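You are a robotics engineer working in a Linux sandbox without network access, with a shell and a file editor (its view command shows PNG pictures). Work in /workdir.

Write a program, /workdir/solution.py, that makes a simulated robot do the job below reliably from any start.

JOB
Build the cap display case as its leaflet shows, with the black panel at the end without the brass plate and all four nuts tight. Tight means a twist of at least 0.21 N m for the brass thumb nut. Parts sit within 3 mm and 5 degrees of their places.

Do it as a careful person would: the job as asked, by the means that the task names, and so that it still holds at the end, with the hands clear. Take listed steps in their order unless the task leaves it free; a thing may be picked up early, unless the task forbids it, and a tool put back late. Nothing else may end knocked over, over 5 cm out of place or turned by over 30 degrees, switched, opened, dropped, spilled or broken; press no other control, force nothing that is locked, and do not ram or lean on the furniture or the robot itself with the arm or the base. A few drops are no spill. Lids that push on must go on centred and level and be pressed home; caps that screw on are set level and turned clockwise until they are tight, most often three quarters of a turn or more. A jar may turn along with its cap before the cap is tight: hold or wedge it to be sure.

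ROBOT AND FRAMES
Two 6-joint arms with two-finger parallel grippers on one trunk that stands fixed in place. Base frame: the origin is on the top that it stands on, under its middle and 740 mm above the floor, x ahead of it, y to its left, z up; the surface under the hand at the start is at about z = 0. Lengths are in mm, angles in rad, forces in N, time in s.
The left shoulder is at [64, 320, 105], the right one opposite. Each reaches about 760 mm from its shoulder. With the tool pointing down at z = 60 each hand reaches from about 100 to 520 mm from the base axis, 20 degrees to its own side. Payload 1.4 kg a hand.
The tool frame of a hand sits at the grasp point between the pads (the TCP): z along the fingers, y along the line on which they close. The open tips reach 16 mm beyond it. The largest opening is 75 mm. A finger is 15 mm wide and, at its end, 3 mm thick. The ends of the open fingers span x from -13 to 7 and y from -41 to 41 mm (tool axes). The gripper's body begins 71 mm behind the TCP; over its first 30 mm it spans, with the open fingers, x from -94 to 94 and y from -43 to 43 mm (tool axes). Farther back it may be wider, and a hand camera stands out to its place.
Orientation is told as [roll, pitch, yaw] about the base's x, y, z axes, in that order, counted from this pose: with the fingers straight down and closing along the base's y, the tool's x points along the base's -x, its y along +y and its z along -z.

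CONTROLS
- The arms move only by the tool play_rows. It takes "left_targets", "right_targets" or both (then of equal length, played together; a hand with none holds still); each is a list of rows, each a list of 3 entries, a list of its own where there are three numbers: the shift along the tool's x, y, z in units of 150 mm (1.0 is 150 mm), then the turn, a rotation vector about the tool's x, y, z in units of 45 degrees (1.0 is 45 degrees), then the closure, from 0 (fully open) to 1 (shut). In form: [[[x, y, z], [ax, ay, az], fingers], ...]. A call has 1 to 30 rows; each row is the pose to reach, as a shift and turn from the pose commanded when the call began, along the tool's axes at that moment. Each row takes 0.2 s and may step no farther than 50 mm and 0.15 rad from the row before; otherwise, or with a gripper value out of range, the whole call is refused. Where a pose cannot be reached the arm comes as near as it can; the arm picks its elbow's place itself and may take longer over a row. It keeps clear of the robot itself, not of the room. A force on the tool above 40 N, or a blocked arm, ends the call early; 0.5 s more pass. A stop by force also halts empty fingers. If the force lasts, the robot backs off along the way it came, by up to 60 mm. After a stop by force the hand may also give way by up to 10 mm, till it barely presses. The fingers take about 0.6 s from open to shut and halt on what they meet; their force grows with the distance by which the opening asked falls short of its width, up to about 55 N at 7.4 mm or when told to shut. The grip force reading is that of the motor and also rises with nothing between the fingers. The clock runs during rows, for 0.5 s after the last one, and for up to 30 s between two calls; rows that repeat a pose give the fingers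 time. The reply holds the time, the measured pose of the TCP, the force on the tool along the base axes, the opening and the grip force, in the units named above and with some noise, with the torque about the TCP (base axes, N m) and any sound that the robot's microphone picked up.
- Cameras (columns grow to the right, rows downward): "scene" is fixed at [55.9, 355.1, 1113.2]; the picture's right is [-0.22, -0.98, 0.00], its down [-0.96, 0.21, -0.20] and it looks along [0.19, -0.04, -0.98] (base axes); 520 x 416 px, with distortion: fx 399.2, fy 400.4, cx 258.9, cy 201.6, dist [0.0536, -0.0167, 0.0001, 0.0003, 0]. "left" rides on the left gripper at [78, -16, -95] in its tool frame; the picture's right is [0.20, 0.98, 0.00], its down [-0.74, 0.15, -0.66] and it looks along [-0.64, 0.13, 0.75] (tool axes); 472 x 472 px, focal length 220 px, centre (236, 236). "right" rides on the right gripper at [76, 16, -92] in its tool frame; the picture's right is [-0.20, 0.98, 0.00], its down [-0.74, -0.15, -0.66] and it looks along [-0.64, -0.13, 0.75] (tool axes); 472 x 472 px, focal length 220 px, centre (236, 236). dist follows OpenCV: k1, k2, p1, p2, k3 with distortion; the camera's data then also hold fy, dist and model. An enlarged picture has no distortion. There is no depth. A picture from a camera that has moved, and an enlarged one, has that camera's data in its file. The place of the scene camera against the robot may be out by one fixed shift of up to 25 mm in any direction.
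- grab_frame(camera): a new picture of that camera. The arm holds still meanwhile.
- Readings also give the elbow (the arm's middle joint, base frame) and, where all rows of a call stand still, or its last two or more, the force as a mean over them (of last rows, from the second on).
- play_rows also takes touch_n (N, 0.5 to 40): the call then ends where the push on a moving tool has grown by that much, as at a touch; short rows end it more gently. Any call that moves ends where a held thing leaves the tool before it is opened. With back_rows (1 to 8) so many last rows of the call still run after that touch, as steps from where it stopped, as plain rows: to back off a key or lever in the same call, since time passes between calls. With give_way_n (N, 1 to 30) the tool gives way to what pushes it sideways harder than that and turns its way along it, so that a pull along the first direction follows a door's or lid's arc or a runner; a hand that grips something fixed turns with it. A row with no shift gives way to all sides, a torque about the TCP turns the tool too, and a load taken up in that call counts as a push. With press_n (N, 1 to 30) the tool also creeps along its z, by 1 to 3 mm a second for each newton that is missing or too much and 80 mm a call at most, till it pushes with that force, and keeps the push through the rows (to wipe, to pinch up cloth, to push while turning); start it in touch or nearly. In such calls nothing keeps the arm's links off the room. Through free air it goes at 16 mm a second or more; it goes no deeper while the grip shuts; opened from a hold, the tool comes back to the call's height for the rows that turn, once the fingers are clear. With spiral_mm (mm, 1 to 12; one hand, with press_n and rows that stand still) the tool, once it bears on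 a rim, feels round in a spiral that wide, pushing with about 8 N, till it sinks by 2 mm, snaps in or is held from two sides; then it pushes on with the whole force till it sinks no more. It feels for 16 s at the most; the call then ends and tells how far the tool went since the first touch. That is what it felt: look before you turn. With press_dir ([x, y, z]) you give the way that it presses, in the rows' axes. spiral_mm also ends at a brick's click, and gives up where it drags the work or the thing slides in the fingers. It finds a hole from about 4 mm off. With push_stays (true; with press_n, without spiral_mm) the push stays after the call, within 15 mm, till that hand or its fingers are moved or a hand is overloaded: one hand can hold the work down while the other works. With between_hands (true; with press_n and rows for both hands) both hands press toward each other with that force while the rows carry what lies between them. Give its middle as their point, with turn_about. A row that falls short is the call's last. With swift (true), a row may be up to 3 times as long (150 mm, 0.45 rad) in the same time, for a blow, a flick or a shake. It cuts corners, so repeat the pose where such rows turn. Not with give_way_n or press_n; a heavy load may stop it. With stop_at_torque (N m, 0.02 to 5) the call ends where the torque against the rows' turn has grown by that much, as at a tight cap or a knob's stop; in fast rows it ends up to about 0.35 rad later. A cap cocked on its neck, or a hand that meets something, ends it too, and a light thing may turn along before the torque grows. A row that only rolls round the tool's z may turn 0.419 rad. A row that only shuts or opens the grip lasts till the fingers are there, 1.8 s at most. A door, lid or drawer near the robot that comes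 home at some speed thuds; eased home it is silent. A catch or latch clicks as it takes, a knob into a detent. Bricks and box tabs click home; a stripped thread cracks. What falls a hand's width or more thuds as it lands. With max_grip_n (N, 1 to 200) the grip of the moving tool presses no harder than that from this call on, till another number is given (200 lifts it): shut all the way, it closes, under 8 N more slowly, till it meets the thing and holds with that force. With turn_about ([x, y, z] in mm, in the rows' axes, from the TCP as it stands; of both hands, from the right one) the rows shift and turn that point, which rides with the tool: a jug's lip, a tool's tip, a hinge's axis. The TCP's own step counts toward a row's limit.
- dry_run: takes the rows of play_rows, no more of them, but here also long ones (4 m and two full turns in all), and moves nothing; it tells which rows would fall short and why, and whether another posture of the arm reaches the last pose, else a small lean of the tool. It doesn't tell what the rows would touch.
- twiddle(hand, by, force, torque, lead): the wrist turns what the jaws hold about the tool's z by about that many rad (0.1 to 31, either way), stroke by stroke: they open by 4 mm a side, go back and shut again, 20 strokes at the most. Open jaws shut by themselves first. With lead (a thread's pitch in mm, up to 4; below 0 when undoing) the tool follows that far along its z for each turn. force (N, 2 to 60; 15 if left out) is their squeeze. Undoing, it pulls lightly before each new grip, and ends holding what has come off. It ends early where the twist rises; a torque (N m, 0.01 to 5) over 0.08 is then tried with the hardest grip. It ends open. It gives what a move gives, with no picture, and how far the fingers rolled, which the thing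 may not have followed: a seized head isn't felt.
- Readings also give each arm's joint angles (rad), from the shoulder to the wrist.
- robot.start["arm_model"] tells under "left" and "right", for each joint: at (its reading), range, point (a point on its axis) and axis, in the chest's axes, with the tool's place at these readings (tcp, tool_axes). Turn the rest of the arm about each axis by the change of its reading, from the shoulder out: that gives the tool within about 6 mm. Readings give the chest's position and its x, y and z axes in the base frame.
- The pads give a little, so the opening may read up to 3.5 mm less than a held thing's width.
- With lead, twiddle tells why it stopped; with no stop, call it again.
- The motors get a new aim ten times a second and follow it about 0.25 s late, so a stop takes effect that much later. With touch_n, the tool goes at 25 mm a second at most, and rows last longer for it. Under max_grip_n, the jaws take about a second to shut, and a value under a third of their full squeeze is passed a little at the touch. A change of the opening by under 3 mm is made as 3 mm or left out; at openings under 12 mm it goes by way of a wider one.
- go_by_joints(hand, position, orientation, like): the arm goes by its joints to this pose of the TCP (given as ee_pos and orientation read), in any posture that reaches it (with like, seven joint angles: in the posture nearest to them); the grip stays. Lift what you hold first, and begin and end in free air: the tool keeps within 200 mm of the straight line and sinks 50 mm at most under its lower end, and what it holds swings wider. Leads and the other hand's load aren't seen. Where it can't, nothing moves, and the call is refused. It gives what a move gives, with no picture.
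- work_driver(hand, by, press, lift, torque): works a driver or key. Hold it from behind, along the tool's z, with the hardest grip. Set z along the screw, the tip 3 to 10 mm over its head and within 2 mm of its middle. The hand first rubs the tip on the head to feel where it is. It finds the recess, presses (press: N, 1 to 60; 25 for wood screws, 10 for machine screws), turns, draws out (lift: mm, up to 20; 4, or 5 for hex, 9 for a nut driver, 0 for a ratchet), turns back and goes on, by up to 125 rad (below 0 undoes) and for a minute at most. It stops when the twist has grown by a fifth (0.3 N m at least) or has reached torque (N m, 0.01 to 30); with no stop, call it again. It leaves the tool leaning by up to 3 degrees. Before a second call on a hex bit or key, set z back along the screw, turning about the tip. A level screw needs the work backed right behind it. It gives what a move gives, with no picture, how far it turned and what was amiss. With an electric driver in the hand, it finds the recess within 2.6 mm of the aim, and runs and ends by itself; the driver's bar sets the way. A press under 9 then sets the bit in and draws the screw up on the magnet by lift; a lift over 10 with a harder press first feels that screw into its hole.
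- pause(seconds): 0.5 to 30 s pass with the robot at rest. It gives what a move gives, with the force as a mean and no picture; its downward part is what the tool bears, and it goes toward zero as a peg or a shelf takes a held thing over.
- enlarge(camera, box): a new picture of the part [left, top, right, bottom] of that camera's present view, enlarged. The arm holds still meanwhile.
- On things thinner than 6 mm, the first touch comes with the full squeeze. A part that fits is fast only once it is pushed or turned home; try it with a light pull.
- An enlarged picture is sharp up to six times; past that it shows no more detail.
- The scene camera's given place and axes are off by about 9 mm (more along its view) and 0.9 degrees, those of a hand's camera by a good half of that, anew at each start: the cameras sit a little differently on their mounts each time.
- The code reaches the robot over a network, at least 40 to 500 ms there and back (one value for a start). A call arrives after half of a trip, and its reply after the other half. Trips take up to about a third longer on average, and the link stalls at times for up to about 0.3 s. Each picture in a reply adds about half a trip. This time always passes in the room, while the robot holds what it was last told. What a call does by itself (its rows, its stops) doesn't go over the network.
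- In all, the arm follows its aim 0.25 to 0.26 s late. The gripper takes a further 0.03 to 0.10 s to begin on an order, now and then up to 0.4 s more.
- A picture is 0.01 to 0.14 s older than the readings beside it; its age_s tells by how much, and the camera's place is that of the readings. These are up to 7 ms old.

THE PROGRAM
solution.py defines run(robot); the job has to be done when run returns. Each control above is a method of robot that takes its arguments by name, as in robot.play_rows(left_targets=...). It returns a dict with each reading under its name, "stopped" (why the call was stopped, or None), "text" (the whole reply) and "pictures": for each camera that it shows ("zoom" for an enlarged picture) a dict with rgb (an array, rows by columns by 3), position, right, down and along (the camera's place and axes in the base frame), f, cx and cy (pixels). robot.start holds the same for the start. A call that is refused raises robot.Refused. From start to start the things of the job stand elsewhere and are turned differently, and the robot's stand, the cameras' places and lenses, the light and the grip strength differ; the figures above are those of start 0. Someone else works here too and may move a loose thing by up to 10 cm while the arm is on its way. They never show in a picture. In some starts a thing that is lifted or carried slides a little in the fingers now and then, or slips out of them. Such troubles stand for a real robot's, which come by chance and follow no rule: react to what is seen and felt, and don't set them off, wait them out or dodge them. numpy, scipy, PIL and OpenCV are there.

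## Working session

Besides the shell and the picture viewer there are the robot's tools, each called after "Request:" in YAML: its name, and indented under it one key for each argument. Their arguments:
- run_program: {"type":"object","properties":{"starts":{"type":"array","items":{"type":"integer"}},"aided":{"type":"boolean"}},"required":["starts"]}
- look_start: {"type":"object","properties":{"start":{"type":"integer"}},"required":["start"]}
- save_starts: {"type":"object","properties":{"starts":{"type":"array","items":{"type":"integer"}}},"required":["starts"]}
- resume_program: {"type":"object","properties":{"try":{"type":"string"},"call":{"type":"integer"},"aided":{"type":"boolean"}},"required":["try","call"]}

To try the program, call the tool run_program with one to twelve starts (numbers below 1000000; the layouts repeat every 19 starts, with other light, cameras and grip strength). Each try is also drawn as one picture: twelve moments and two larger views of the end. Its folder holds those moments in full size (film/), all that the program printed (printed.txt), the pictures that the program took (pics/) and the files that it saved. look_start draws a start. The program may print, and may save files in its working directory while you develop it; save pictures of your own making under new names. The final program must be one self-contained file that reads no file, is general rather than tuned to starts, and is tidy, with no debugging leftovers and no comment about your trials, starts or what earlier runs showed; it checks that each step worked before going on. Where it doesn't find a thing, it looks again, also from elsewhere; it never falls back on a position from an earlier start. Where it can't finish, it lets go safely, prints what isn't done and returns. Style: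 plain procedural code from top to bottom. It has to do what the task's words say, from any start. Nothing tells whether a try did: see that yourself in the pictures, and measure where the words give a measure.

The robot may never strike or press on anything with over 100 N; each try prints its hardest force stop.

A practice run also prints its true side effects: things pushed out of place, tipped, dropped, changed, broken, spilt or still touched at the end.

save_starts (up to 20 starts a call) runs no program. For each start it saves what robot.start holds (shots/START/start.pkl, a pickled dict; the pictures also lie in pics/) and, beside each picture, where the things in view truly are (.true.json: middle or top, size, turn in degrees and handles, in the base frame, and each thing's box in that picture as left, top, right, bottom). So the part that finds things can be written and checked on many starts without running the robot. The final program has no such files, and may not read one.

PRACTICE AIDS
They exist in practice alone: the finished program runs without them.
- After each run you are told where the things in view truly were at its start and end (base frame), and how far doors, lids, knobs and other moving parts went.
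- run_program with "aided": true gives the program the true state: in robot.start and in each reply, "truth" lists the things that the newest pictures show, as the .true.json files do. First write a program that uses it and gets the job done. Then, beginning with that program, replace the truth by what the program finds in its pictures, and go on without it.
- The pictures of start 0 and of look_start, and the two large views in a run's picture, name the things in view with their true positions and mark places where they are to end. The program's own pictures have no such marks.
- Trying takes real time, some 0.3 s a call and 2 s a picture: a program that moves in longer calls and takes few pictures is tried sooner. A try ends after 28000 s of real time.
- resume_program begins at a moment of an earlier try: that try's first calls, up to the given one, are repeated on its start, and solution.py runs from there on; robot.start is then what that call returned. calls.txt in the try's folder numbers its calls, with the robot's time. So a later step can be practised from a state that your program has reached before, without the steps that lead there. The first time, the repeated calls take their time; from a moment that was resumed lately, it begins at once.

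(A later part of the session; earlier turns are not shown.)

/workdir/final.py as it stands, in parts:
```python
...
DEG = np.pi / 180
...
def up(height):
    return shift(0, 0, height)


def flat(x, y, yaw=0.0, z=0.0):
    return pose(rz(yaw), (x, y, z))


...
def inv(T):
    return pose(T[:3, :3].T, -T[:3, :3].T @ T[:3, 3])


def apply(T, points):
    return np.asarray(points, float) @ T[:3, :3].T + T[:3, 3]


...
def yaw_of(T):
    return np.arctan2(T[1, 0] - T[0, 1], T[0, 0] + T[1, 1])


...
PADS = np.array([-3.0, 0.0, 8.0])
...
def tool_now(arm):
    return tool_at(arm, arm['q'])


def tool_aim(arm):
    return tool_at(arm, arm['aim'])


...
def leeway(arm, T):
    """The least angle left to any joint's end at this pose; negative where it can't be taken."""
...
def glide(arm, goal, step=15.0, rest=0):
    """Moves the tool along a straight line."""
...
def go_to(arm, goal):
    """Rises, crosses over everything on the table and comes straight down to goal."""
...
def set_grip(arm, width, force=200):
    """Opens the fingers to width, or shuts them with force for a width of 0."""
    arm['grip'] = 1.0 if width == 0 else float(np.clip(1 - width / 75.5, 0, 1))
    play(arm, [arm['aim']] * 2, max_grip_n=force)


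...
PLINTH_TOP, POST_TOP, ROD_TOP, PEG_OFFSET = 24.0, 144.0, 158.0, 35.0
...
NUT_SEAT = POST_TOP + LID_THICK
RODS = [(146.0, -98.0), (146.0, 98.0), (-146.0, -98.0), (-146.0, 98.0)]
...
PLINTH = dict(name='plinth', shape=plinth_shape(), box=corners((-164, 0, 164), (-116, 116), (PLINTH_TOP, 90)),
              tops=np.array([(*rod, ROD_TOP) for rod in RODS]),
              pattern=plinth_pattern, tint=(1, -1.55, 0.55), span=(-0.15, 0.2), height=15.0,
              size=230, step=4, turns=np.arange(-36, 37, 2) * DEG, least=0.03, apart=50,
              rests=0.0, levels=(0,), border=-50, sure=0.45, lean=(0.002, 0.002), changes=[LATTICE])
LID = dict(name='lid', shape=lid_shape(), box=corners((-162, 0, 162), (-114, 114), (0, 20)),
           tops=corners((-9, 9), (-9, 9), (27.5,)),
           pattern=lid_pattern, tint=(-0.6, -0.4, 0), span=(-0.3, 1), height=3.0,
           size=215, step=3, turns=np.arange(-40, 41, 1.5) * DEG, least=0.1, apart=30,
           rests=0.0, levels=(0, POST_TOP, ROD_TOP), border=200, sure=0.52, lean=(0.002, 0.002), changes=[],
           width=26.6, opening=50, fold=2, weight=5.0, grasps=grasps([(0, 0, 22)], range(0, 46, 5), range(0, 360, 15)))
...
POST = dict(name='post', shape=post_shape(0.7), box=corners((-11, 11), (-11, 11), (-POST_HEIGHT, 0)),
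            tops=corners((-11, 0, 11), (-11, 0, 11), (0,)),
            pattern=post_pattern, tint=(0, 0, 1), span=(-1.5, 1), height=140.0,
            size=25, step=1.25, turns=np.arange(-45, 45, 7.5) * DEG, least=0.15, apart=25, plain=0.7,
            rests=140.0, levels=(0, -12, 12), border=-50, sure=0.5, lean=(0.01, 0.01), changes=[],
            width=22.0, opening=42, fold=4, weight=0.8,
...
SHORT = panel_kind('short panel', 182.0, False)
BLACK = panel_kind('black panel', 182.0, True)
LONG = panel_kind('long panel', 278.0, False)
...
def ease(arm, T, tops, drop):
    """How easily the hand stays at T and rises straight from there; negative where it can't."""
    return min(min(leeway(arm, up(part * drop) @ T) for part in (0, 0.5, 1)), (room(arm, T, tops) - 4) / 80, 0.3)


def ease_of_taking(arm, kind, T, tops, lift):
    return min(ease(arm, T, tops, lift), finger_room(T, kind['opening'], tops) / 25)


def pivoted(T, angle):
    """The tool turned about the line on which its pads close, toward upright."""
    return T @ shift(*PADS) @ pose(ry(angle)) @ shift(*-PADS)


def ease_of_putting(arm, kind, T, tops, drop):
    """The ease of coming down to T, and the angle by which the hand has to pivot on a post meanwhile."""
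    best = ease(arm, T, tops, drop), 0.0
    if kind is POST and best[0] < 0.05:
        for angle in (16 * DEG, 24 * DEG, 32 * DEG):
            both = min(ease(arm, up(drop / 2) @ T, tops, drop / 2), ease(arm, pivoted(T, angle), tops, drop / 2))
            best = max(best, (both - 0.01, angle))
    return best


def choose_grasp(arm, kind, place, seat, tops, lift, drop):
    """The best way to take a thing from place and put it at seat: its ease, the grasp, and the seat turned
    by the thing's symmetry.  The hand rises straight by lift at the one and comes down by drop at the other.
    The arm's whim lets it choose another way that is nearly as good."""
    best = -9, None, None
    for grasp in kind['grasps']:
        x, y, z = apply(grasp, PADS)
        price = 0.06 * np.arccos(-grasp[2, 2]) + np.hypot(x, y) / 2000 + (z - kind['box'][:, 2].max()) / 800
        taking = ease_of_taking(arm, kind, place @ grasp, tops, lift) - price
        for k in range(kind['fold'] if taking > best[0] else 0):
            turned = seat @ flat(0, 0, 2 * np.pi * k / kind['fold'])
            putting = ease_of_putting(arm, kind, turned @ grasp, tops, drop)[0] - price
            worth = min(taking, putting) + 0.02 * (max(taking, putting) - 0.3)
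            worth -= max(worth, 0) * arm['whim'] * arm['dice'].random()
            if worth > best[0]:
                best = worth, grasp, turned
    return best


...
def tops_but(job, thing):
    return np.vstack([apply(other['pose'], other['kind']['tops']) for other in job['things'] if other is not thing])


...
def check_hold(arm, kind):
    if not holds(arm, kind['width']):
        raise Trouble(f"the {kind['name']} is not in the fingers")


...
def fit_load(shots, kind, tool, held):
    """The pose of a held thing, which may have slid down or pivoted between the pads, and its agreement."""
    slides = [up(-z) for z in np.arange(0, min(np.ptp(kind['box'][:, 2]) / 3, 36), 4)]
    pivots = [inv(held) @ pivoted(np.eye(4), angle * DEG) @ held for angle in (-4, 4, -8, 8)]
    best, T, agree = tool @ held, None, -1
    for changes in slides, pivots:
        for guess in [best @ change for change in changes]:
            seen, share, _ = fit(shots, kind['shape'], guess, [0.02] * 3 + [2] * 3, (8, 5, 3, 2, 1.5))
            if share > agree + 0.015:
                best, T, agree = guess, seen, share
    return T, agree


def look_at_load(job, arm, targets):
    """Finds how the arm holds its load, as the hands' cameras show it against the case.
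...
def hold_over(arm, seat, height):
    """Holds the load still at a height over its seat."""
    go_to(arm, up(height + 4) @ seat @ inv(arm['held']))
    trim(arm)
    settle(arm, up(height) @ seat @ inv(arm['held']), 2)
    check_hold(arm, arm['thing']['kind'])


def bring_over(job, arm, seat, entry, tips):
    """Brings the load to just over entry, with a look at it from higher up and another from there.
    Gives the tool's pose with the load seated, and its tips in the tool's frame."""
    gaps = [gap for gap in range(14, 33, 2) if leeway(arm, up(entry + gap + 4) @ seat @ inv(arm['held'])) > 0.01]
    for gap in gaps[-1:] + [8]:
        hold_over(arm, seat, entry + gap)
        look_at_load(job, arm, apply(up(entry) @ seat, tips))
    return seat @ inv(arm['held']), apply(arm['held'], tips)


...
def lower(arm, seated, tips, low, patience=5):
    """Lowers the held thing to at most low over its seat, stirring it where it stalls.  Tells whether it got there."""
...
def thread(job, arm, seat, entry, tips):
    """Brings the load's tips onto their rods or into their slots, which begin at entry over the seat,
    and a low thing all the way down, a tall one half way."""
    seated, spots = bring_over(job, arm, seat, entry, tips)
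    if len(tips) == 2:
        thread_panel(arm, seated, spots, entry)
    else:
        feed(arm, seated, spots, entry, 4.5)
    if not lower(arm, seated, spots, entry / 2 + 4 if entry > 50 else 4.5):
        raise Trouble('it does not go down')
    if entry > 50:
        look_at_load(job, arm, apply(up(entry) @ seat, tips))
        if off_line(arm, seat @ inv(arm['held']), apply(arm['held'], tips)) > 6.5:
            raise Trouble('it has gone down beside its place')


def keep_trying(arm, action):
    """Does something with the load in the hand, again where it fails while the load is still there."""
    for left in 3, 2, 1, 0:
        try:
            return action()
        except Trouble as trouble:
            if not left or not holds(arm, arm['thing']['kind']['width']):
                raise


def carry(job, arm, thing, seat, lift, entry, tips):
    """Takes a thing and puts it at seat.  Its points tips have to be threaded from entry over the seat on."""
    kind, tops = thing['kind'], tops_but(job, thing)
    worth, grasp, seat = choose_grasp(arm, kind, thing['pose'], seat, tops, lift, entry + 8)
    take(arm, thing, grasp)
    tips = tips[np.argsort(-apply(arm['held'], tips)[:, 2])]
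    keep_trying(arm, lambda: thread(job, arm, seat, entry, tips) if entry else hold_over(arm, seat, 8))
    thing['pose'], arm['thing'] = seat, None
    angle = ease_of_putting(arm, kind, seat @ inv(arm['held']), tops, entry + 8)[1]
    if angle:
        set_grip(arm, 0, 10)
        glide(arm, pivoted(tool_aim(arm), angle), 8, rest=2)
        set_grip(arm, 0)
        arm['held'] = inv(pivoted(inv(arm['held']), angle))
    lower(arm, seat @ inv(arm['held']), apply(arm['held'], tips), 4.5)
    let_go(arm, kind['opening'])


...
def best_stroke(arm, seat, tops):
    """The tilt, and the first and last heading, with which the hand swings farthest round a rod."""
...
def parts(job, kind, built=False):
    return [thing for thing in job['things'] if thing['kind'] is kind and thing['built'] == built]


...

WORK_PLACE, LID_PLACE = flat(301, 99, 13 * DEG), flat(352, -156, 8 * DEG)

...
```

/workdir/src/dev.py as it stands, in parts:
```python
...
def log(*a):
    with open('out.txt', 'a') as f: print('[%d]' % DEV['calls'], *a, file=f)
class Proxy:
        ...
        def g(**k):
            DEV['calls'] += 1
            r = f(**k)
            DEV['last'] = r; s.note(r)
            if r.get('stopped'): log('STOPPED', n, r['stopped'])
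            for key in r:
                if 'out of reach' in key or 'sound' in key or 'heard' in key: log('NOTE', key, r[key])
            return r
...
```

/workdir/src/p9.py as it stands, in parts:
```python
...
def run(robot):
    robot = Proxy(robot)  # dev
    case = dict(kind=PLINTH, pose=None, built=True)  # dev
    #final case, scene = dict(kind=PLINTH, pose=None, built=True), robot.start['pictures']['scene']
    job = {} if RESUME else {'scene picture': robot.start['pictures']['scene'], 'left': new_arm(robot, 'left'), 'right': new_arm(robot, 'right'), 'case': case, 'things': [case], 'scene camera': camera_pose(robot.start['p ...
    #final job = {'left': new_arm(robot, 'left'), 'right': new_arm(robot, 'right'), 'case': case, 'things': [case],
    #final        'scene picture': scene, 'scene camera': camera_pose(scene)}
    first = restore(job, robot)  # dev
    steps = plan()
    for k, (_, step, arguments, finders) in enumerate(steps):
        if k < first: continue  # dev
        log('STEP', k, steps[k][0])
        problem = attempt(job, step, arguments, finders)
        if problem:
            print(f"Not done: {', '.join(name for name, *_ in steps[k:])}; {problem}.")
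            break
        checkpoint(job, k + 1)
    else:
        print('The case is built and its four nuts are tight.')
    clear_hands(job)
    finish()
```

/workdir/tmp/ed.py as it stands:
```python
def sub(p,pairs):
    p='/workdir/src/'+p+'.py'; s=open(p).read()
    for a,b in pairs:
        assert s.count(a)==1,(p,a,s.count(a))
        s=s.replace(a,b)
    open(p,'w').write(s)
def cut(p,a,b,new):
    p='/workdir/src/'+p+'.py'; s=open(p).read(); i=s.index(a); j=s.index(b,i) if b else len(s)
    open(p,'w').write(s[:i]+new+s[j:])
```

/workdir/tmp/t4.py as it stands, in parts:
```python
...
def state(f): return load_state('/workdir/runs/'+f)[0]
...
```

```bash
cd /workdir; rm -rf src_old4; cp -r src src_old4; cat tmp/ed.py; cd tmp; cat > e40.py <<'EOF'
from ed import *
cut('p7', 'def ease_of_putting(', 'def choose_grasp(', '''def best_pivot(arm, T, tops, drop):
    """The ease of coming down by drop to T with the hand pivoted on its post as suits best, and that angle."""
    angles = np.arange(0, 41, 8) * DEG
    return max((min(ease(arm, pivoted(T, angle), tops, drop), 0.1) - angle / 50, angle) for angle in angles)


def ease_of_putting(arm, kind, T, tops, drop):
    """The ease of coming down to T.  On a post the hand may pivot for the second and the last third of the way."""
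    straight, third = ease(arm, T, tops, drop), drop / 3
    if kind is not POST or straight > 0.08:
        return straight
    first = ease(arm, up(2 * third) @ T, tops, third)
    return min(first, *(best_pivot(arm, up(low) @ T, tops, third)[0] for low in (third, 0))) if first > 0 else first


''')
sub('p7', [('ease_of_putting(arm, kind, turned @ grasp, tops, drop)[0] - price', 'ease_of_putting(arm, kind, turned @ grasp, tops, drop) - price')])
sub('p8', [
("""    slides = [up(-z) for z in np.arange(0, min(np.ptp(kind['box'][:, 2]) / 3, 36), 4)]
""", """    slides = [up(-z) for z in np.arange(0, kind['tops'][:, 2].max() - apply(inv(held), PADS)[2] + 9, 4)]
"""),
("""    for gap in gaps[-1:] + [8]:
        hold_over(arm, seat, entry + gap)
        look_at_load(job, arm, apply(up(entry) @ seat, tips))
""", """    go_to(arm, up(entry + max(gaps, default=10) + 4) @ seat @ inv(arm['held']))
    check_hold(arm, arm['thing']['kind'])
    look_at_load(job, arm, apply(up(entry) @ seat, tips))
    hold_over(arm, seat, entry + 8)
    look_at_load(job, arm, apply(up(entry) @ seat, tips))
"""),
("and a low thing all the way down, a tall one half way.", "and a low thing all the way down, a tall one a third of the way."),
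("entry / 2 + 4 if entry > 50 else 4.5", "2 * entry / 3 + 4 if entry > 50 else 4.5"),
("apply(arm['held'], tips)) > 6.5:", "apply(arm['held'], tips)) > 10.5:"),
("""    angle = ease_of_putting(arm, kind, seat @ inv(arm['held']), tops, entry + 8)[1]
    if angle:
        set_grip(arm, 0, 10)
        glide(arm, pivoted(tool_aim(arm), angle), 8, rest=2)
        set_grip(arm, 0)
        arm['held'] = inv(pivoted(inv(arm['held']), angle))
    lower(arm, seat @ inv(arm['held']), apply(arm['held'], tips), 4.5)
""", """    if kind is POST:
        guide_post(arm, seat, tops, entry / 3)
    else:
        lower(arm, seat @ inv(arm['held']), apply(arm['held'], tips), 4.5)
"""),
("""def keep_trying(arm, action):""", '''def guide_post(arm, seat, tops, stage):
    """Guides the held post down its rod in two stages.  Before each the hand pivots on it as far as the arm needs."""
    for low in stage, 0:
        angle = best_pivot(arm, up(low) @ seat @ inv(arm['held']), tops, stage)[1]
        log('pivot', angle / DEG)
        if angle:
            set_grip(arm, 0, 10)
            glide(arm, pivoted(tool_aim(arm), angle), 8, rest=2)
            set_grip(arm, 0)
        post = pivoted(tool_now(arm), -angle) @ arm['held']
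        arm['held'] = inv(tool_now(arm)) @ flat(*seat[:2, 3], yaw_of(post), post[2, 3])
        lower(arm, seat @ inv(arm['held']), PADS[None], low + 4.5)


def keep_trying(arm, action):'''),
])
EOF
python3 e40.py; cat > t10.py <<'EOF'
from t4 import *
import sys
for st in sys.argv[1:]:
    job=state(f'032_start{st}/state6.pkl'); arm=job['left']; t0=time.time(); out=[]
    for k in (0,3,1,2):
        seat=job['case']['pose']@flat(*RODS[k],0,POST_TOP)
        res=[(choose_grasp(arm,POST,t['pose'],seat,tops_but(job,t),70,150),t) for t in parts(job,POST)]
        (w,g,s),t=max(res,key=lambda r:r[0][0]); tops=tops_but(job,t)
        piv=[best_pivot(arm,up(l)@s@g,tops,47) for l in (47,0)]
        gaps=[gap for gap in range(14,33,2) if leeway(arm,up(142+gap+4)@s@g)>0.01]
        out.append('%.2f/t%.0f/z%.0f/take%.2f/top%.2f/p%s/g%s'%(w,np.arccos(-g[2,2])/DEG,apply(g,PADS)[2],ease_of_taking(arm,POST,t['pose']@g,tops,70),ease(arm,up(100)@s@g,tops,50),','.join('%.0f:%.2f'%(a/DEG,e) for e,a in piv),gaps[-1:]))
        t['pose']=s; t['built']=True
    print(st,*out,'%.0fs'%(time.time()-t0),sep='\n   ')
EOF
python3 t10.py 42 38 44 45 52 47
```

```text
def sub(p,pairs):
    p='/workdir/src/'+p+'.py'; s=open(p).read()
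    for a,b in pairs:
        assert s.count(a)==1,(p,a,s.count(a))
        s=s.replace(a,b)
    open(p,'w').write(s)
def cut(p,a,b,new):
    p='/workdir/src/'+p+'.py'; s=open(p).read(); i=s.index(a); j=s.index(b,i) if b else len(s)
    open(p,'w').write(s[:i]+new+s[j:])
42
   0.30/t54/z-44/take0.30/top0.30/p0:0.10,0:0.10/g[32]
   0.02/t45/z-32/take0.17/top0.03/p16:0.06,32:0.03/g[]
   0.31/t39/z-44/take0.30/top0.30/p0:0.10,0:0.10/g[32]
   0.24/t48/z-32/take0.26/top0.30/p0:0.10,0:0.10/g[32]
   3s
38
   0.24/t54/z-44/take0.24/top0.30/p0:0.10,0:0.10/g[32]
   0.06/t48/z-32/take0.19/top0.07/p8:0.10,32:0.08/g[24]
   0.31/t39/z-44/take0.30/top0.30/p0:0.10,0:0.10/g[32]
   0.30/t39/z-44/take0.30/top0.30/p0:0.10,0:0.10/g[32]
   3s
44
   0.11/t48/z-44/take0.13/top0.11/p0:0.10,0:0.10/g[]
   0.01/t33/z-44/take-0.00/top0.01/p8:0.10,16:0.02/g[]
   0.11/t36/z-20/take0.12/top0.20/p0:0.10,0:0.10/g[32]
   0.18/t33/z-20/take0.19/top0.19/p0:0.10,0:0.10/g[32]
   2s
45
   0.30/t51/z-44/take0.30/top0.30/p0:0.10,0:0.10/g[30]
   0.03/t42/z-32/take0.30/top0.04/p8:0.06,32:0.04/g[]
   0.31/t39/z-44/take0.30/top0.30/p0:0.10,0:0.10/g[32]
   0.29/t36/z-32/take0.30/top0.29/p0:0.10,0:0.10/g[32]
   3s
52
   0.14/t48/z-44/take0.15/top0.14/p0:0.10,0:0.10/g[]
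   0.05/t48/z-44/take0.10/top0.07/p16:0.09,32:0.05/g[22]
   0.31/t39/z-44/take0.30/top0.30/p0:0.10,0:0.10/g[32]
   0.27/t45/z-44/take0.27/top0.30/p0:0.10,0:0.10/g[32]
   3s
47
   0.30/t54/z-44/take0.30/top0.30/p0:0.10,0:0.10/g[32]
   0.07/t42/z-44/take0.19/top0.07/p8:0.10,24:0.07/g[24]
   0.31/t39/z-44/take0.30/top0.30/p0:0.10,0:0.10/g[32]
   0.28/t42/z-44/take0.29/top0.30/p0:0.10,0:0.10/g[32]
   3s
```

```bash
cd /workdir/tmp; python3 - <<'EOF'
from ed import *
sub('p8',[("max(gaps, default=10)","max(gaps, default=8)")])
EOF
cat > t11.py <<'EOF'
from t4 import *
import sys
def evaluate(st,W):
    job=state(f'032_start{st}/state6.pkl'); arm=job['left']; out=[]
    old=job['case']['pose']
    for t in job['things']:
        if t['built']: t['pose']=W@inv(old)@t['pose']
    for k in (0,3,1,2):
        seat=job['case']['pose']@flat(*RODS[k],0,POST_TOP)
        res=[(choose_grasp(arm,POST,t['pose'],seat,tops_but(job,t),70,150),t) for t in parts(job,POST)]
        (w,g,s),t=max(res,key=lambda r:r[0][0]); tops=tops_but(job,t)
        out.append(min(ease_of_putting(arm,POST,s@g,tops,150),ease_of_taking(arm,POST,t['pose']@g,tops,70)))
        t['pose']=s; t['built']=True
    for kind,seat in (SHORT,flat(-146,0,np.pi/2)),(BLACK,flat(146,0,np.pi/2)),(LONG,flat(0,-98)),(LONG,flat(0,98)):
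        seat=job['case']['pose']@up(143)@seat
        res=[(choose_grasp(arm,kind,t['pose'],seat,tops_but(job,t),130,128),t) for t in parts(job,kind)]
        (w,g,s),t=max(res,key=lambda r:r[0][0]); tops=tops_but(job,t)
        out.append(min(ease_of_putting(arm,kind,s@g,tops,128),ease_of_taking(arm,kind,t['pose']@g,tops,130)))
        t['pose']=s; t['built']=True
    tops=np.vstack([apply(W,PLINTH['tops']),apply(W@up(144),LID['tops'])])
    for rod in RODS:
        t,a,b=best_stroke(arm,flat(*apply(W,(*rod,0))[:2],0,NUT_SEAT),tops); out.append((a-b)/DEG/100)
    return out
sts=(42,38,44,45,52,48)
for dx,dy,da in eval(sys.argv[1]):
    R=np.array([evaluate(st,flat(301+dx,99+dy,(13+da)*DEG)) for st in sts])
    print((dx,dy,da),'min',R.min(0),'mean',R.mean(0)[:8],flush=True)
EOF
(python3 t11.py "[(0,0,0),(8,0,0),(16,0,0),(8,-8,0)]" > a1.txt &  python3 t11.py "[(0,-8,0),(0,0,4),(8,0,4),(8,0,-4)]" > a2.txt; wait); cat a1.txt a2.txt
```

```text
(0, 0, 0) min [ 0.13 -0.    0.12  0.18  0.16  0.1   0.12  0.18  1.1   1.1   0.9   0.7 ] mean [0.22 0.04 0.24 0.24 0.19 0.11 0.13 0.2 ]
(8, 0, 0) min [ 0.11 -0.    0.12  0.18  0.16  0.1   0.12  0.18  1.    1.1   0.9   0.75] mean [0.22 0.06 0.25 0.24 0.2  0.1  0.12 0.2 ]
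(16, 0, 0) min [ 0.11 -0.    0.12  0.18  0.16  0.1   0.1   0.18  1.    1.1   0.9   0.8 ] mean [0.2  0.06 0.25 0.26 0.21 0.1  0.12 0.2 ]
(8, -8, 0) min [0.11 0.01 0.12 0.18 0.17 0.1  0.12 0.14 1.   1.1  0.9  0.8 ] mean [0.22 0.07 0.23 0.23 0.22 0.11 0.13 0.19]
(0, -8, 0) min [0.13 0.01 0.12 0.18 0.17 0.1  0.12 0.13 1.05 1.1  0.85 0.75] mean [0.22 0.06 0.24 0.24 0.21 0.11 0.13 0.18]
(0, 0, 4) min [0.13 0.03 0.12 0.18 0.18 0.1  0.06 0.16 1.1  1.1  0.9  0.8 ] mean [0.23 0.06 0.25 0.24 0.21 0.13 0.09 0.16]
(8, 0, 4) min [0.13 0.03 0.12 0.18 0.18 0.1  0.08 0.14 1.1  1.1  0.9  0.8 ] mean [0.22 0.06 0.25 0.23 0.23 0.12 0.11 0.17]
(8, 0, -4) min [ 0.11 -0.05  0.12  0.18  0.14  0.08  0.12  0.18  1.    1.1   0.9   0.7 ] mean [ 0.22 -0.02  0.25  0.23  0.18  0.09  0.13  0.21]
```

```bash
cd /workdir/tmp; (python3 t11.py "[(8,-2,2),(10,-5,2)]" > a1.txt &  python3 t11.py "[(12,0,2),(14,-6,1)]" > a2.txt; wait); cat a1.txt a2.txt; cd ..; grep -h "^\[[0-9]*\] plinth \[" runs/032_*/out.txt | cut -c1-120 | awk 'NR<45'; for d in runs/032_*; do grep -h "locate lid" $d/out.txt | sed -n 2p; done
```

```text
(8, -2, 2) min [0.11 0.02 0.12 0.18 0.18 0.1  0.12 0.16 1.   1.1  0.9  0.8 ] mean [0.22 0.06 0.24 0.23 0.22 0.11 0.12 0.18]
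(10, -5, 2) min [0.11 0.03 0.12 0.18 0.18 0.09 0.11 0.16 1.   1.1  0.9  0.8 ] mean [0.22 0.07 0.24 0.23 0.23 0.1  0.12 0.18]
(12, 0, 2) min [0.11 0.01 0.12 0.18 0.18 0.07 0.12 0.18 1.   1.1  0.9  0.8 ] mean [0.21 0.06 0.23 0.23 0.22 0.1  0.13 0.19]
(14, -6, 1) min [0.11 0.02 0.12 0.18 0.18 0.09 0.12 0.18 1.   1.1  0.9  0.85] mean [0.22 0.07 0.25 0.24 0.22 0.1  0.13 0.2 ]
[592] plinth [  0.     0.   -13.28  38.78 105.96   0.  ] [-28.48 -94.87] 13.345669177889603
[627] plinth [  0.     0.   -19.39 -10.16  24.62   0.  ] [-4.36  4.3 ] 19.49458526618324
[657] plinth [  0.     0.    -5.07   1.96 -14.19   0.  ] [-11.12  19.52] 5.098199598628854
[689] plinth [ 0.    0.   -2.23 -1.89  3.97  0.  ] [ 0.03 -0.82] 2.2366586693549126
[716] plinth [ 0.    0.   -0.9  -0.03  0.91  0.  ] [-0.88  0.17] 0.9089365877384763
[596] plinth [  0.     0.   -12.79  58.11  99.54   0.  ] [-48.29 -93.65] 12.853780173295117
[635] plinth [  0.     0.   -23.74  -3.74  27.29   0.  ] [-13.16   6.92] 23.86482149278692
[669] plinth [  0.     0.    -5.73   6.91 -13.45   0.  ] [-16.51  18.51] 5.761308446778297
[702] plinth [ 0.    0.   -3.96 -2.84  7.31  0.  ] [-0.33 -1.75] 3.97875626128768
[729] plinth [ 0.    0.   -0.92 -0.2  -0.25  0.  ] [-0.99  1.36] 0.922869176348719
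[614] plinth [  0.     0.   -10.75  61.75 111.77   0.  ] [ -47.1 -109.2] 10.809039510766453
[652] plinth [  0.     0.   -23.26  -5.42  24.36   0.  ] [-11.86   9.4 ] 23.383235160610695
[685] plinth [  0.     0.    -7.21   8.17 -18.64   0.  ] [-20.54  25.19] 7.24849010010085
[717] plinth [ 0.    0.   -4.47 -1.93  7.79  0.  ] [-1.7  -1.79] 4.494472812799501
[744] plinth [ 0.    0.   -0.51 -0.37 -2.65  0.  ] [-0.87  3.25] 0.5113752884655065
[643] plinth [  0.     0.   -15.28  65.   157.21   0.  ] [ -44.32 -147.85] 15.359333788723893
[685] plinth [  0.     0.   -30.72  -6.84  34.65   0.  ] [-12.45  11.56] 30.87978294941238
[721] plinth [  0.     0.    -8.88  13.04 -20.     0.  ] [-27.36  27.62] 8.92278242584855
[754] plinth [ 0.    0.   -6.29 -4.17  9.45  0.  ] [-1.19 -0.6 ] 6.323371800733912
[785] plinth [ 0.    0.   -1.25  1.53 -3.19  0.  ] [-3.75  4.23] 1.2595730728833154
[588] plinth [  0.     0.   -13.89  65.95  91.58   0.  ] [-58.76 -86.11] 13.96242320154288
[626] plinth [  0.     0.   -22.89  -7.64  27.07   0.  ] [-8.83  6.67] 23.00572362822352
[661] plinth [  0.     0.    -6.45   5.93 -17.28   0.  ] [-17.22  23.39] 6.488478454872972
[694] plinth [ 0.    0.   -3.03  1.54  5.47  0.  ] [-3.93 -2.08] 3.047558597908736
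[727] plinth [ 0.    0.   -1.02 -0.64 -0.17  0.  ] [-0.67  1.51] 1.0302911712672898
[621] plinth [  0.     0.   -13.59  64.64  92.81   0.  ] [-56.92 -87.44] 13.657967295621125
[671] plinth [  0.     0.   -21.72  -3.74  29.15   0.  ] [-11.34   1.98] 21.832020107920663
[707] plinth [  0.     0.    -5.64   5.61 -13.95   0.  ] [-15.26  19.18] 5.67302443435212
[746] plinth [ 0.    0.   -1.63 -5.74 11.36  0.  ] [ 6.15 -7.86] 1.6401232097743264
[783] plinth [ 0.    0.   -1.53 -5.77  6.66  0.  ] [ 5.26 -3.41] 1.53408514084425
[810] plinth [ 0.    0.   -0.05 -2.08  2.31  0.  ] [ 2.48 -1.73] 0.052506555907201956
[612] plinth [  0.     0.   -12.74  66.61 146.42   0.  ] [ -45.98 -141.31] 12.80717798605345
[652] plinth [  0.     0.   -25.4   -7.01  31.08   0.  ] [-10.18   6.55] 25.533152051579115
[684] plinth [  0.     0.    -6.34   8.48 -21.03   0.  ] [-20.42  26.32] 6.370521652449506
[724] plinth [ 0.    0.   -2.76 -6.89  7.09  0.  ] [ 4.97 -2.09] 2.776720641289579
[753] plinth [ 0.    0.    0.65 -3.33 -1.65  0.  ] [3.68 1.61] -0.6493903257736469
[683] plinth [  0.     0.   -12.55  40.25 107.24   0.  ] [-28.93 -97.47] 12.615594565018757
[724] plinth [  0.     0.   -17.98 -10.55  25.03   0.  ] [-2.75  1.88] 18.071589361479422
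[758] plinth [  0.     0.    -3.49   2.62 -13.21   0.  ] [-9.72 16.44] 3.5053515301689746
[792] plinth [ 0.    0.   -0.67  2.79  0.52  0.  ] [-3.42 -0.36] 0.67323067102346
[638] plinth [  0.     0.   -11.62  78.56  99.23   0.  ] [-67.16 -99.58] 11.682924555274768
[675] plinth [  0.     0.   -20.44  -3.19  22.7    0.  ] [-12.38   6.19] 20.54541344895804
[705] plinth [  0.     0.    -5.42   8.79 -12.56   0.  ] [-17.8   16.82] 5.44444819102256
[736] plinth [ 0.    0.   -4.64 -1.91  6.49  0.  ] [-2.2 -0.3] 4.664566365453319
[592] locate lid [ 351.6 -159.4   -0.2] d [-0.2  0.  -1.1] [-0.9 -3.3 -0.2] yaw 6.9 lean [0.  0.2] agree 0.91 
[423] locate lid [343.2 -74.3  -1.1] d [-0.   0.1 -0.3] [-0.8 -0.3 -1.1] yaw 2.2 lean [0.1 0. ] agree 0.66 
[413] locate lid [339.9 -39.2   0.4] d [-0.1  0.1  0.3] [-1.1  1.9  0.4] yaw 1.3 lean [0.1 0.1] agree 0.72 
[451] locate lid [331.8  -0.5  -0.2] d [-0.1  0.1  0.2] [-0.3  1.4 -0.2] yaw -4.8 lean [0.1 0.1] agree 0.72 
[588] locate lid [ 351.4 -158.5   -0.3] d [ 0.  -0.  -0.6] [-1.  -2.3 -0.3] yaw 7.4 lean [-0. -0.] agree 0.87 
[418] locate lid [366.4 -50.2   0.7] d [-0.1  0.3 -0.6] [-1.6 -0.1  0.7] yaw 0.4 lean [0.3 0.1] agree 0.56 
[435] locate lid [303.4 -12.1  -0.2] d [-0.  -0.   0.7] [-1.6 -1.1 -0.2] yaw 1.7 lean [-0. -0.] agree 0.72 
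[514] locate lid [323.7 -67.   -0.8] d [0.1 0.1 0.2] [ 0.   1.  -0.7] yaw -0.2 lean [0.1 0. ] agree 0.75 
[411] locate lid [362.2 -39.8  -0.2] d [ 0.1 -0.1 -0. ] [ 0.2  1.2 -0.2] yaw 2.5 lean [-0.1 -0.1] agree 0.71 
[588] locate lid [ 358.9 -157.    -0.3] d [-0.  -0.1 -4.9] [ 6.7 -2.  -0.3] yaw 3.1 lean [-0.1  0. ] agree 0.93 
[601] locate lid [ 353.9 -158.4   -0.7] d [ 0.1  0.1 -0.5] [ 1.5 -2.6 -0.7] yaw 7.5 lean [ 0.1 -0.1] agree 0.80 
[673] locate lid [ 353.6 -161.    -0.5] d [-0.  -0.  -2.3] [ 0.9 -5.1 -0.5] yaw 5.7 lean [-0.  0.] agree 0.73 
```

```bash
cd /workdir; python3 - <<'EOF'
import sys; sys.path.insert(0,'tmp')
from ed import *
sub('p9',[("WORK_PLACE, LID_PLACE = flat(301, 99, 13 * DEG), flat(352, -156, 8 * DEG)","WORK_PLACE, LID_PLACE = flat(310, 95, 15 * DEG), flat(356, -163, 9 * DEG)")])
EOF
for f in runs/0[123]*/out.txt; do grep -B4 -A2 "STOPPED.*left the tool" $f | grep -E "gripped|lifted|STOPPED|heard|held|STEP|grasp" | cut -c1-110 | sed "s#^#${f:5:-8} #"; done
```

```text
025_start0 [1428] STOPPED play_rows stopped in row 15 (left hand): the held thing left the tool; the commanded pose is no
025_start0 [1434] STOPPED play_rows stopped in row 14 (left hand): the held thing left the tool; the commanded pose is no
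025_start0 [1445] STOPPED play_rows stopped in row 14 (left hand): the held thing left the tool; the commanded pose is no
025_start0 [1461] STOPPED play_rows stopped in row 14 (left hand): the held thing left the tool; the commanded pose is no
025_start0 [1467] STOPPED play_rows stopped in row 9 (left hand): the held thing left the tool; the commanded pose is now
025_start0 [1473] STOPPED play_rows stopped in row 9 (left hand): the held thing left the tool; the commanded pose is now
025_start0 [1585] STOPPED play_rows stopped in row 2 (left hand): the held thing left the tool; the commanded pose is now
027_start8 [415] grasp nut 0.30 tilt 0
027_start8 [424] gripped 26.9 [ 0.06  0.11 -0.19  0.57 -0.42  0.42]
027_start8 [425] lifted [-1.09 -0.64 -4.49] [ 0.3  0.6 -1.3] 26.9
027_start8 [429] STOPPED play_rows stopped in row 5 (right hand): the held thing left the tool; the commanded pose is now
027_start8 [429] NOTE heard thud
027_start8 [430] AGAIN the arm was stopped in row 5 (right hand): the held thing left the tool; the commanded pose is now
027_start8 [777] grasp post 0.04 tilt 54
027_start8 [787] gripped 21.6 [-0.06 -0.11  0.04  0.06  0.16  0.07]
027_start8 [788] lifted [-0.27 -0.73 -3.09] [ 0.2  0.3 -2.6] 21.6
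027_start8 [790] STOPPED play_rows stopped in row 19 (left hand): the held thing left the tool; the commanded pose is now
027_start8 [790] NOTE heard thud
027_start8 [791] AGAIN the arm was stopped in row 19 (left hand): the held thing left the tool; the commanded pose is now
028_start8 [883] STOPPED play_rows stopped in row 6 (left hand): the held thing left the tool; the commanded pose is now 
028_start8 [884] AGAIN the arm was stopped in row 6 (left hand): the held thing left the tool; the commanded pose is now 
028_start8 [884] TROUBLE the arm was stopped in row 6 (left hand): the held thing left the tool; the commanded pose is no
028_start8 [1681] gripped 26.6 [-0.18 -0.1  -0.01 -0.56 -0.25  0.95]
028_start8 [1682] lifted [ 0.25 -0.56  0.13] [-1.  1. -2.] 26.6
028_start8 [1684] STOPPED play_rows stopped in row 7 (left hand): the held thing left the tool; the commanded pose is now
028_start8 [1685] AGAIN the arm was stopped in row 7 (left hand): the held thing left the tool; the commanded pose is now
028_start8 [1685] TROUBLE the arm was stopped in row 7 (left hand): the held thing left the tool; the commanded pose is n
029_start23 [397] grasp nut 0.30 tilt 0 [ 0.  0. 11.]
029_start23 [406] gripped 27.0 [ 0.18  0.16 -0.05  1.06 -0.02 -0.53]
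029_start23 [407] lifted [-1.11 -1.13 -3.24] [-0.2  0.3 -1.5] 27.0
029_start23 [409] STOPPED play_rows stopped in row 14 (right hand): the held thing left the tool; the commanded pose is no
029_start23 [409] NOTE heard thud
029_start23 [410] AGAIN the arm was stopped in row 14 (right hand): the held thing left the tool; the commanded pose is no
029_start28 [477] grasp nut 0.29 tilt 10 [ 0.  0. 12.]
029_start28 [487] gripped 26.5 [ 0.18  0.16 -0.07  0.42 -0.58  0.74]
029_start28 [488] STOPPED play_rows stopped in row 6 (right hand): the held thing left the tool; the commanded pose is now
029_start28 [489] TROUBLE the arm was stopped in row 6 (right hand): the held thing left the tool; the commanded pose is n
029_start28 [586] grasp nut 0.30 tilt 0 [ 0.  0. 11.]
029_start28 [598] gripped 25.4 [-0.08  0.44  0.11  0.91 -0.22  1.96]
029_start28 [599] STOPPED play_rows stopped in row 7 (right hand): the held thing left the tool; the commanded pose is now
029_start28 [600] TROUBLE the arm was stopped in row 7 (right hand): the held thing left the tool; the commanded pose is n
029_start29 [1131] grasp post 0.00 tilt 42 [  0.   0. -44.]
029_start29 [1141] gripped 21.6 [ 0.03 -0.1  -0.2   0.14 -0.56  0.23]
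029_start29 [1142] lifted [-0.03 -0.28 -2.72] [ 0.4  0.8 -2.2] 21.6
029_start29 [1144] STOPPED play_rows stopped in row 30 (left hand): the held thing left the tool; the commanded pose is no
029_start29 [1144] NOTE heard thud
029_start29 [1145] AGAIN the arm was stopped in row 30 (left hand): the held thing left the tool; the commanded pose is no
029_start33 [604] grasp nut 0.30 tilt 0 [ 0.  0. 11.]
029_start33 [613] gripped 25.2 [ 0.08 -0.03 -0.13  0.4  -0.27  1.51]
029_start33 [614] lifted [-0.7  -0.27 -0.61] [-0.9  0.2 -0.6] 25.2
029_start33 [615] STOPPED play_rows stopped in row 8 (right hand): the held thing left the tool; the commanded pose is now
029_start33 [616] AGAIN the arm was stopped in row 8 (right hand): the held thing left the tool; the commanded pose is now
029_start33 [616] TROUBLE the arm was stopped in row 8 (right hand): the held thing left the tool; the commanded pose is n
029_start33 [726] grasp nut 0.28 tilt 15 [ 0.   0.  12.5]
029_start33 [739] gripped 25.2 [-0.08  0.06  0.11 -0.25 -0.76  0.51]
029_start33 [740] STOPPED play_rows stopped in row 7 (right hand): the held thing left the tool; the commanded pose is now
029_start33 [741] TROUBLE the arm was stopped in row 7 (right hand): the held thing left the tool; the commanded pose is n
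029_start33 [814] grasp nut 0.30 tilt 0 [ 0.  0. 11.]
029_start33 [827] gripped 25.2 [ 0.25 -0.21 -0.08  0.34 -0.19  1.71]
029_start33 [828] lifted [ 0.03  0.69 -2.33] [-0.3  0.  -1.1] 25.2
029_start33 [830] STOPPED play_rows stopped in row 12 (right hand): the held thing left the tool; the commanded pose is no
029_start33 [830] NOTE heard thud
029_start33 [831] AGAIN the arm was stopped in row 12 (right hand): the held thing left the tool; the commanded pose is no
032_start45 [1912] STEP 19 nut 4
032_start45 [1920] gripped 26.7 [ 0.05 -0.22  0.13 -0.71  0.06 -0.89]
032_start45 [1921] STOPPED play_rows stopped in row 8 (left hand): the held thing left the tool; the commanded pose is now
032_start45 [1922] TROUBLE the arm was stopped in row 8 (left hand): the held thing left the tool; the commanded pose is n
032_start46 [1544] gripped 26.8 [ 0.02 -0.16 -0.09 -0.9   0.07  0.51]
032_start46 [1545] lifted [ 0.22 -0.24 -2.52] [-1.4  0.  -2.3] 26.8
032_start46 [1546] STOPPED play_rows stopped in row 2 (left hand): the held thing left the tool; the commanded pose is now
032_start46 [1547] AGAIN the arm was stopped in row 2 (left hand): the held thing left the tool; the commanded pose is now
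032_start46 [1547] TROUBLE the arm was stopped in row 2 (left hand): the held thing left the tool; the commanded pose is n
032_start48 [485] grasp nut 0.30 tilt 0 [ 0.  0. 11.]
032_start48 [494] gripped 26.9 [-0.04  0.1  -0.19  0.71 -0.16  1.05]
032_start48 [495] lifted [-1.09 -1.03 -3.16] [ 0.3  0.4 -1.5] 26.9
032_start48 [498] STOPPED play_rows stopped in row 6 (right hand): the held thing left the tool; the commanded pose is now
032_start48 [498] NOTE heard thud
032_start48 [499] AGAIN the arm was stopped in row 6 (right hand): the held thing left the tool; the commanded pose is now
032_start48 [765] grasp cap block 0.25 tilt 55 [ 0.  0. 78.]
032_start48 [777] gripped 20.5 [-0.02  0.12 -0.18  1.1   0.04  1.36]
032_start48 [778] lifted [ 0.07  0.09 -9.  ] [-0.4 -0.8 -2.2] 20.5
032_start48 [779] STOPPED play_rows stopped in row 6 (left hand): the held thing left the tool; the commanded pose is now 
032_start48 [780] AGAIN the arm was stopped in row 6 (left hand): the held thing left the tool; the commanded pose is now 
032_start48 [780] TROUBLE the arm was stopped in row 6 (left hand): the held thing left the tool; the commanded pose is no
```

```bash
cd /workdir; cat > mk.sh <<'EOF'
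#!/bin/bash
# usage: mk.sh [state.pkl to resume from] [last step]
cd /workdir
{ cat src/p1.py; if [ -n "$1" ]; then echo "RESUME = '/workdir/runs/$1'"; else echo "RESUME = None"; fi; echo "LAST = ${2:-99}"; cat src/dev.py src/p2.py src/p3.py src/p4.py src/p5.py src/p6.py src/p7.py; [ -f src/p8.py ] && cat src/p8.py; cat src/p9.py; } > solution.py
python3 -c "import sys;sys.path.insert(0,'/workdir');import solution" && wc -l solution.py
EOF
python3 - <<'EOF'
import sys; sys.path.insert(0,'tmp')
from ed import *
sub('p9',[("        if k < first: continue  # dev\n","        if k < first: continue  # dev\n        if k > LAST: break  # dev\n")])
EOF
./mk.sh 032_start52/state7.pkl 9; awk -F'[][]' '$2>=1140 && $2<=1400' runs/029_start29/out.txt | cut -c1-170 | head -60
```

```text
2031 solution.py
[1141] gripped 21.6 [ 0.03 -0.1  -0.2   0.14 -0.56  0.23]
[1142] lifted [-0.03 -0.28 -2.72] [ 0.4  0.8 -2.2] 21.6
[1144] STOPPED play_rows stopped in row 30 (left hand): the held thing left the tool; the commanded pose is now the measured one
[1144] NOTE heard thud
[1145] AGAIN the arm was stopped in row 30 (left hand): the held thing left the tool; the commanded pose is now the measured one
[1145] TROUBLE the arm was stopped in row 30 (left hand): the held thing left the tool; the commanded pose is now the measured one
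[1163] locate plinth [304.1  98.4   1.1] d [ 0.1  0.2 -0. ] [-0.2  0.9  1.1] yaw 11.4 lean [ 0.2 -0.1] agree 0.60 
[1172] locate post [246.9 549.6 142.7] d [0.  0.1 0.4] [-1.1 -0.6  1.6] yaw -5.9 lean [0.2 0.3] agree 0.63 
[1182] locate post [253.3 601.3 141.6] d [-0.  -0.4 -1.8] [-0.9 -0.1  1.1] yaw -9.7 lean [0.2 0.3] agree 0.48 
[1193] locate post [230.8 250.9 140.4] d [-0.1  0.5  2.3] [ 0.6 -1.4  0.4] yaw -117.1 lean [-0.1 -0.5] agree 0.28 
[1203] locate post [232.1 253.5 138.8] d [ 0.1 -0.7  2.6] [-2.4 -1.5 -1.2] yaw -116.8 lean [0.3 0.6] agree 0.31 
[1213] locate post [230.8 252.3 126.4] d [ 0.9  1.6 -1.6] [-0.6 -2.1 -1.6] yaw -120.9 lean [-1.5 -0.9] agree 0.25 
[1222] locate post [231.7 251.6 153.6] d [-0.1 -2.  -0.2] [-0.4 -1.   1.6] yaw -119.6 lean [1.  1.7] agree 0.22 
[1237] locate post [235.7 262.6 140.6] d [ 0.8 -0.6  0.4] [-0.3 -0.7  0.6] yaw -119.0 lean [-0.4  0.9] agree 0.38 
[1246] locate post [101.2 338.3 141. ] d [ 0.2 -0.4  4.7] [-1.1 -1.3  1. ] yaw -92.1 lean [-0.2  0.4] agree 0.23 
[1256] locate post [111.2 305.3 139.7] d [0.4 0.1 1.1] [-0.5 -1.3 -0.3] yaw -103.3 lean [-0.4 -0. ] agree 0.15 
[1265] locate post [242.  322.8 141.1] d [-0.3  0.1  1.1] [-0.1  1.1  1.1] yaw -118.3 lean [ 0.2 -0.3] agree 0.14 
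[1274] locate post [121.9 123.6 145.4] d [-0.3 -0.5  3.8] [-2.2  4.9  5.4] yaw -78.1 lean [0.2 0.5] agree 0.17 
[1283] locate post [269.8 374.3 136.4] d [0.  0.3 6. ] [-3.1  1.5 -3.6] yaw -105.9 lean [-0.1 -0.3] agree 0.11 
[1293] locate post [256.5 348.8 140.7] d [ 0.  -0.1  4.3] [0.6 0.5 0.7] yaw -92.6 lean [0.  0.1] agree 0.05 
[1309] locate post [239.3 268.1 129.7] d [0.1 0.2 3.4] [1.5 0.2 1.7] yaw -116.0 lean [-0.2 -0.1] agree 0.66 
[1310] grasp post 0.00 tilt 42 [  0.   0. -44.]
[1316] hover post [246.3 550.2 141.9] d [ 0.4 -0.   0.5] [-0.7  0.5 -0.7] yaw -5.4 lean [ 0.2 -0.2] agree 0.57 
[1319] gripped 21.6 [-0.19  0.03 -0.34  0.58 -0.04 -0.56]
[1320] lifted [-0.79  0.43 -3.14] [-0.4 -0.2 -2. ] 21.6
[1329] case_left plinth [304.8  98.4  -2.1] d [ 0.1 -0.3 -0.4] [ 0.6 -0.2 -2.1] yaw 11.0 lean [-0.2 -0.2] agree 0.59 
[1332] case_right plinth [304.5  98.3   0.4] d [ 0.   0.  -0.1] [ 0.4 -0.2  0.4] yaw 11.3 lean [ 0. -0.] agree 0.81 
[1332] held post [140.4 164.9 297.6] d [-0.1  0.2 -0.5] [ 1.5 -0.4 -2. ] yaw -79.1 lean [ 0.3 -0.3] agree 0.83 
[1337] case_left plinth [304.2  97.3  -1.8] d [ 0.1 -0.2 -0.4] [-0.2 -1.2 -1.8] yaw 11.0 lean [-0.2 -0.2] agree 0.66 
[1340] case_right plinth [304.6  98.3   0.3] d [ 0.   0.  -0.1] [ 0.5 -0.2  0.3] yaw 11.3 lean [ 0. -0.] agree 0.82 
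[1340] held post [141.  165.4 294.6] d [-0.  -0.7 -1.6] [ 1.3 -0.6  0. ] yaw -80.3 lean [-0.1  0.8] agree 0.81 
[1346] lower 143.5 [[-0.1, 0.1, 143.5]] [-0.2 -0.8 -0.6] 21.6
[1347] lower 134.6 [[2.2, -3.3, 134.6]] [-0.3 -0.3 -0.2] 21.6
[1347] lower 134.6 [[2.2, -3.1, 134.6]] [-0.3 -0.3 -0.2] 21.6
[1348] lower 113.9 [[1.4, -3.4, 113.9]] [1.  0.5 0.3] 21.6
[1349] lower 92.6 [[1.8, -3.7, 92.6]] [ 1.4 -0.3  0.2] 21.6
[1350] lower 72.6 [[2.5, -4.1, 72.6]] [ 0.5 -0.6  0. ] 21.6
[1353] case_left plinth [304.8  96.8  -1. ] d [ 0.2 -0.1 -0.4] [ 0.3 -1.8 -1. ] yaw 10.9 lean [-0.  -0.2] agree 0.60 
[1356] case_right plinth [305.7  99.1  -0.3] d [ 0.1  0.1 -0. ] [ 1.7  0.3 -0.3] yaw 11.4 lean [ 0.2 -0. ] agree 0.73 
[1356] held post [140.1 164.1 217.4] d [-0.1  1.3  0.5] [-1.1 -2.3  0.9] yaw -77.9 lean [-0.3 -0.4] agree 0.82 
[1356] half way 1.2
[1360] lower 70.5 [[0.3, -1.6, 70.5]] [ 0.3  1.1 -1.7] 21.6
[1361] lower 46.9 [[-0.3, -3.1, 46.9]] [-0.8 -1.   0. ] 21.6
[1362] lower 23.7 [[0.2, -3.0, 23.7]] [ 0.9 -0.6 -0.7] 21.6
[1363] lower 4.1 [[-0.1, -3.3, 4.1]] [ 1.6 -0.3  4.2] 21.6
[1363] DOWN
[1368] case_left plinth [304.5  96.6   1. ] d [ 0.  -0.  -0.2] [-0.  -1.9  1. ] yaw 11.2 lean [-0. -0.] agree 0.69 
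[1368] confirm post [141.8 164.5 142.4] d [ 0.  -0.4  0.3] [ 1.3 -0.1 -1.6] yaw -78.3 lean [-0.1  0.4] agree 0.76 
[1368] CHECKPOINT 8 real 1232 s
[1368] STEP 8 post 3
[1368] grasp post 0.22 tilt 54 [  0.   0. -44.]
[1375] hover post [253.1 602.5 141.6] d [-0. -0. -0.] [-0.4  1.2 -0. ] yaw -9.7 lean [0.2 0.3] agree 0.13 
[1375] TROUBLE the post is no longer in its place
[1390] locate plinth [304.6  97.3   0.7] d [ 0.1 -0.1 -0.2] [ 0.3 -1.3  0.7] yaw 11.2 lean [-0.1 -0.1] agree 0.73 
```

Request:
resume_program:
  try: "032_start52"
  call: 871

```text
start 52: the program ran to its end; ended at 1883 s after 174 calls; force stops 0; side effects: none; picture: runs/034_start52/film.png
truly, at the start (base frame, mm): case plinth middle [324.0, 225.0, 79.0], turned -91.0 degrees; slotted post middle [264.0, 624.0, 76.0], turned -104.0 degrees; slotted post middle [327.0, 609.0, 76.0], turned -104.0 degrees; slotted post middle [249.0, 562.0, 76.0], turned -104.0 degrees; slotted post middle [311.0, 547.0, 76.0], turned -104.0 degrees; short panel middle [355.0, 373.0, 68.0], turned 0.0 degrees; back panel middle [355.0, 411.0, 68.0], turned 0.0 degrees; long panel middle [355.0, 449.0, 68.0], turned 0.0 degrees; long panel middle [355.0, 487.0, 68.0], turned 0.0 degrees; cap block middle [439.0, 587.0, 41.0], turned 91.0 degrees; case lid middle [338.0, -42.0, 14.0], turned -95.0 degrees; brass thumb nut middle [284.0, -330.0, 7.0], turned -23.0 degrees; brass thumb nut middle [330.0, -252.0, 7.0], turned 173.0 degrees; brass thumb nut middle [397.0, -229.0, 7.0], turned -159.0 degrees; brass thumb nut middle [528.0, -324.0, 7.0], turned 150.0 degrees; post holder middle [288.0, 586.0, 14.0], turned -104.0 degrees
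truly, at the end (base frame, mm): case plinth middle [311.0, 106.0, 79.0], turned -78.0 degrees; slotted post middle [148.0, 172.0, 80.0], turned -168.0 degrees; slotted post middle [189.0, -19.0, 80.0], turned -167.0 degrees; slotted post middle [474.0, 41.0, 80.0], turned -78.0 degrees; slotted post middle [434.0, 232.0, 80.0], turned -76.0 degrees; short panel middle [355.0, 373.0, 68.0], turned 0.0 degrees; back panel middle [355.0, 411.0, 68.0], turned 0.0 degrees; long panel middle [355.0, 449.0, 68.0], turned 0.0 degrees; long panel middle [355.0, 487.0, 68.0], turned 0.0 degrees; cap block middle [346.0, 113.0, 65.0], turned -19.0 degrees; case lid middle [367.0, -159.0, 14.0], turned -84.0 degrees; brass thumb nut middle [313.0, -213.0, 10.0], turned -14.0 degrees; brass thumb nut middle [302.0, -117.0, 10.0], turned 179.0 degrees; brass thumb nut middle [431.0, -199.0, 10.0], turned -152.0 degrees; brass thumb nut middle [421.0, -104.0, 10.0], turned 154.0 degrees; thimble middle [235.0, -425.0, 11.0], turned -90.0 degrees
calls 1045 real 712
```

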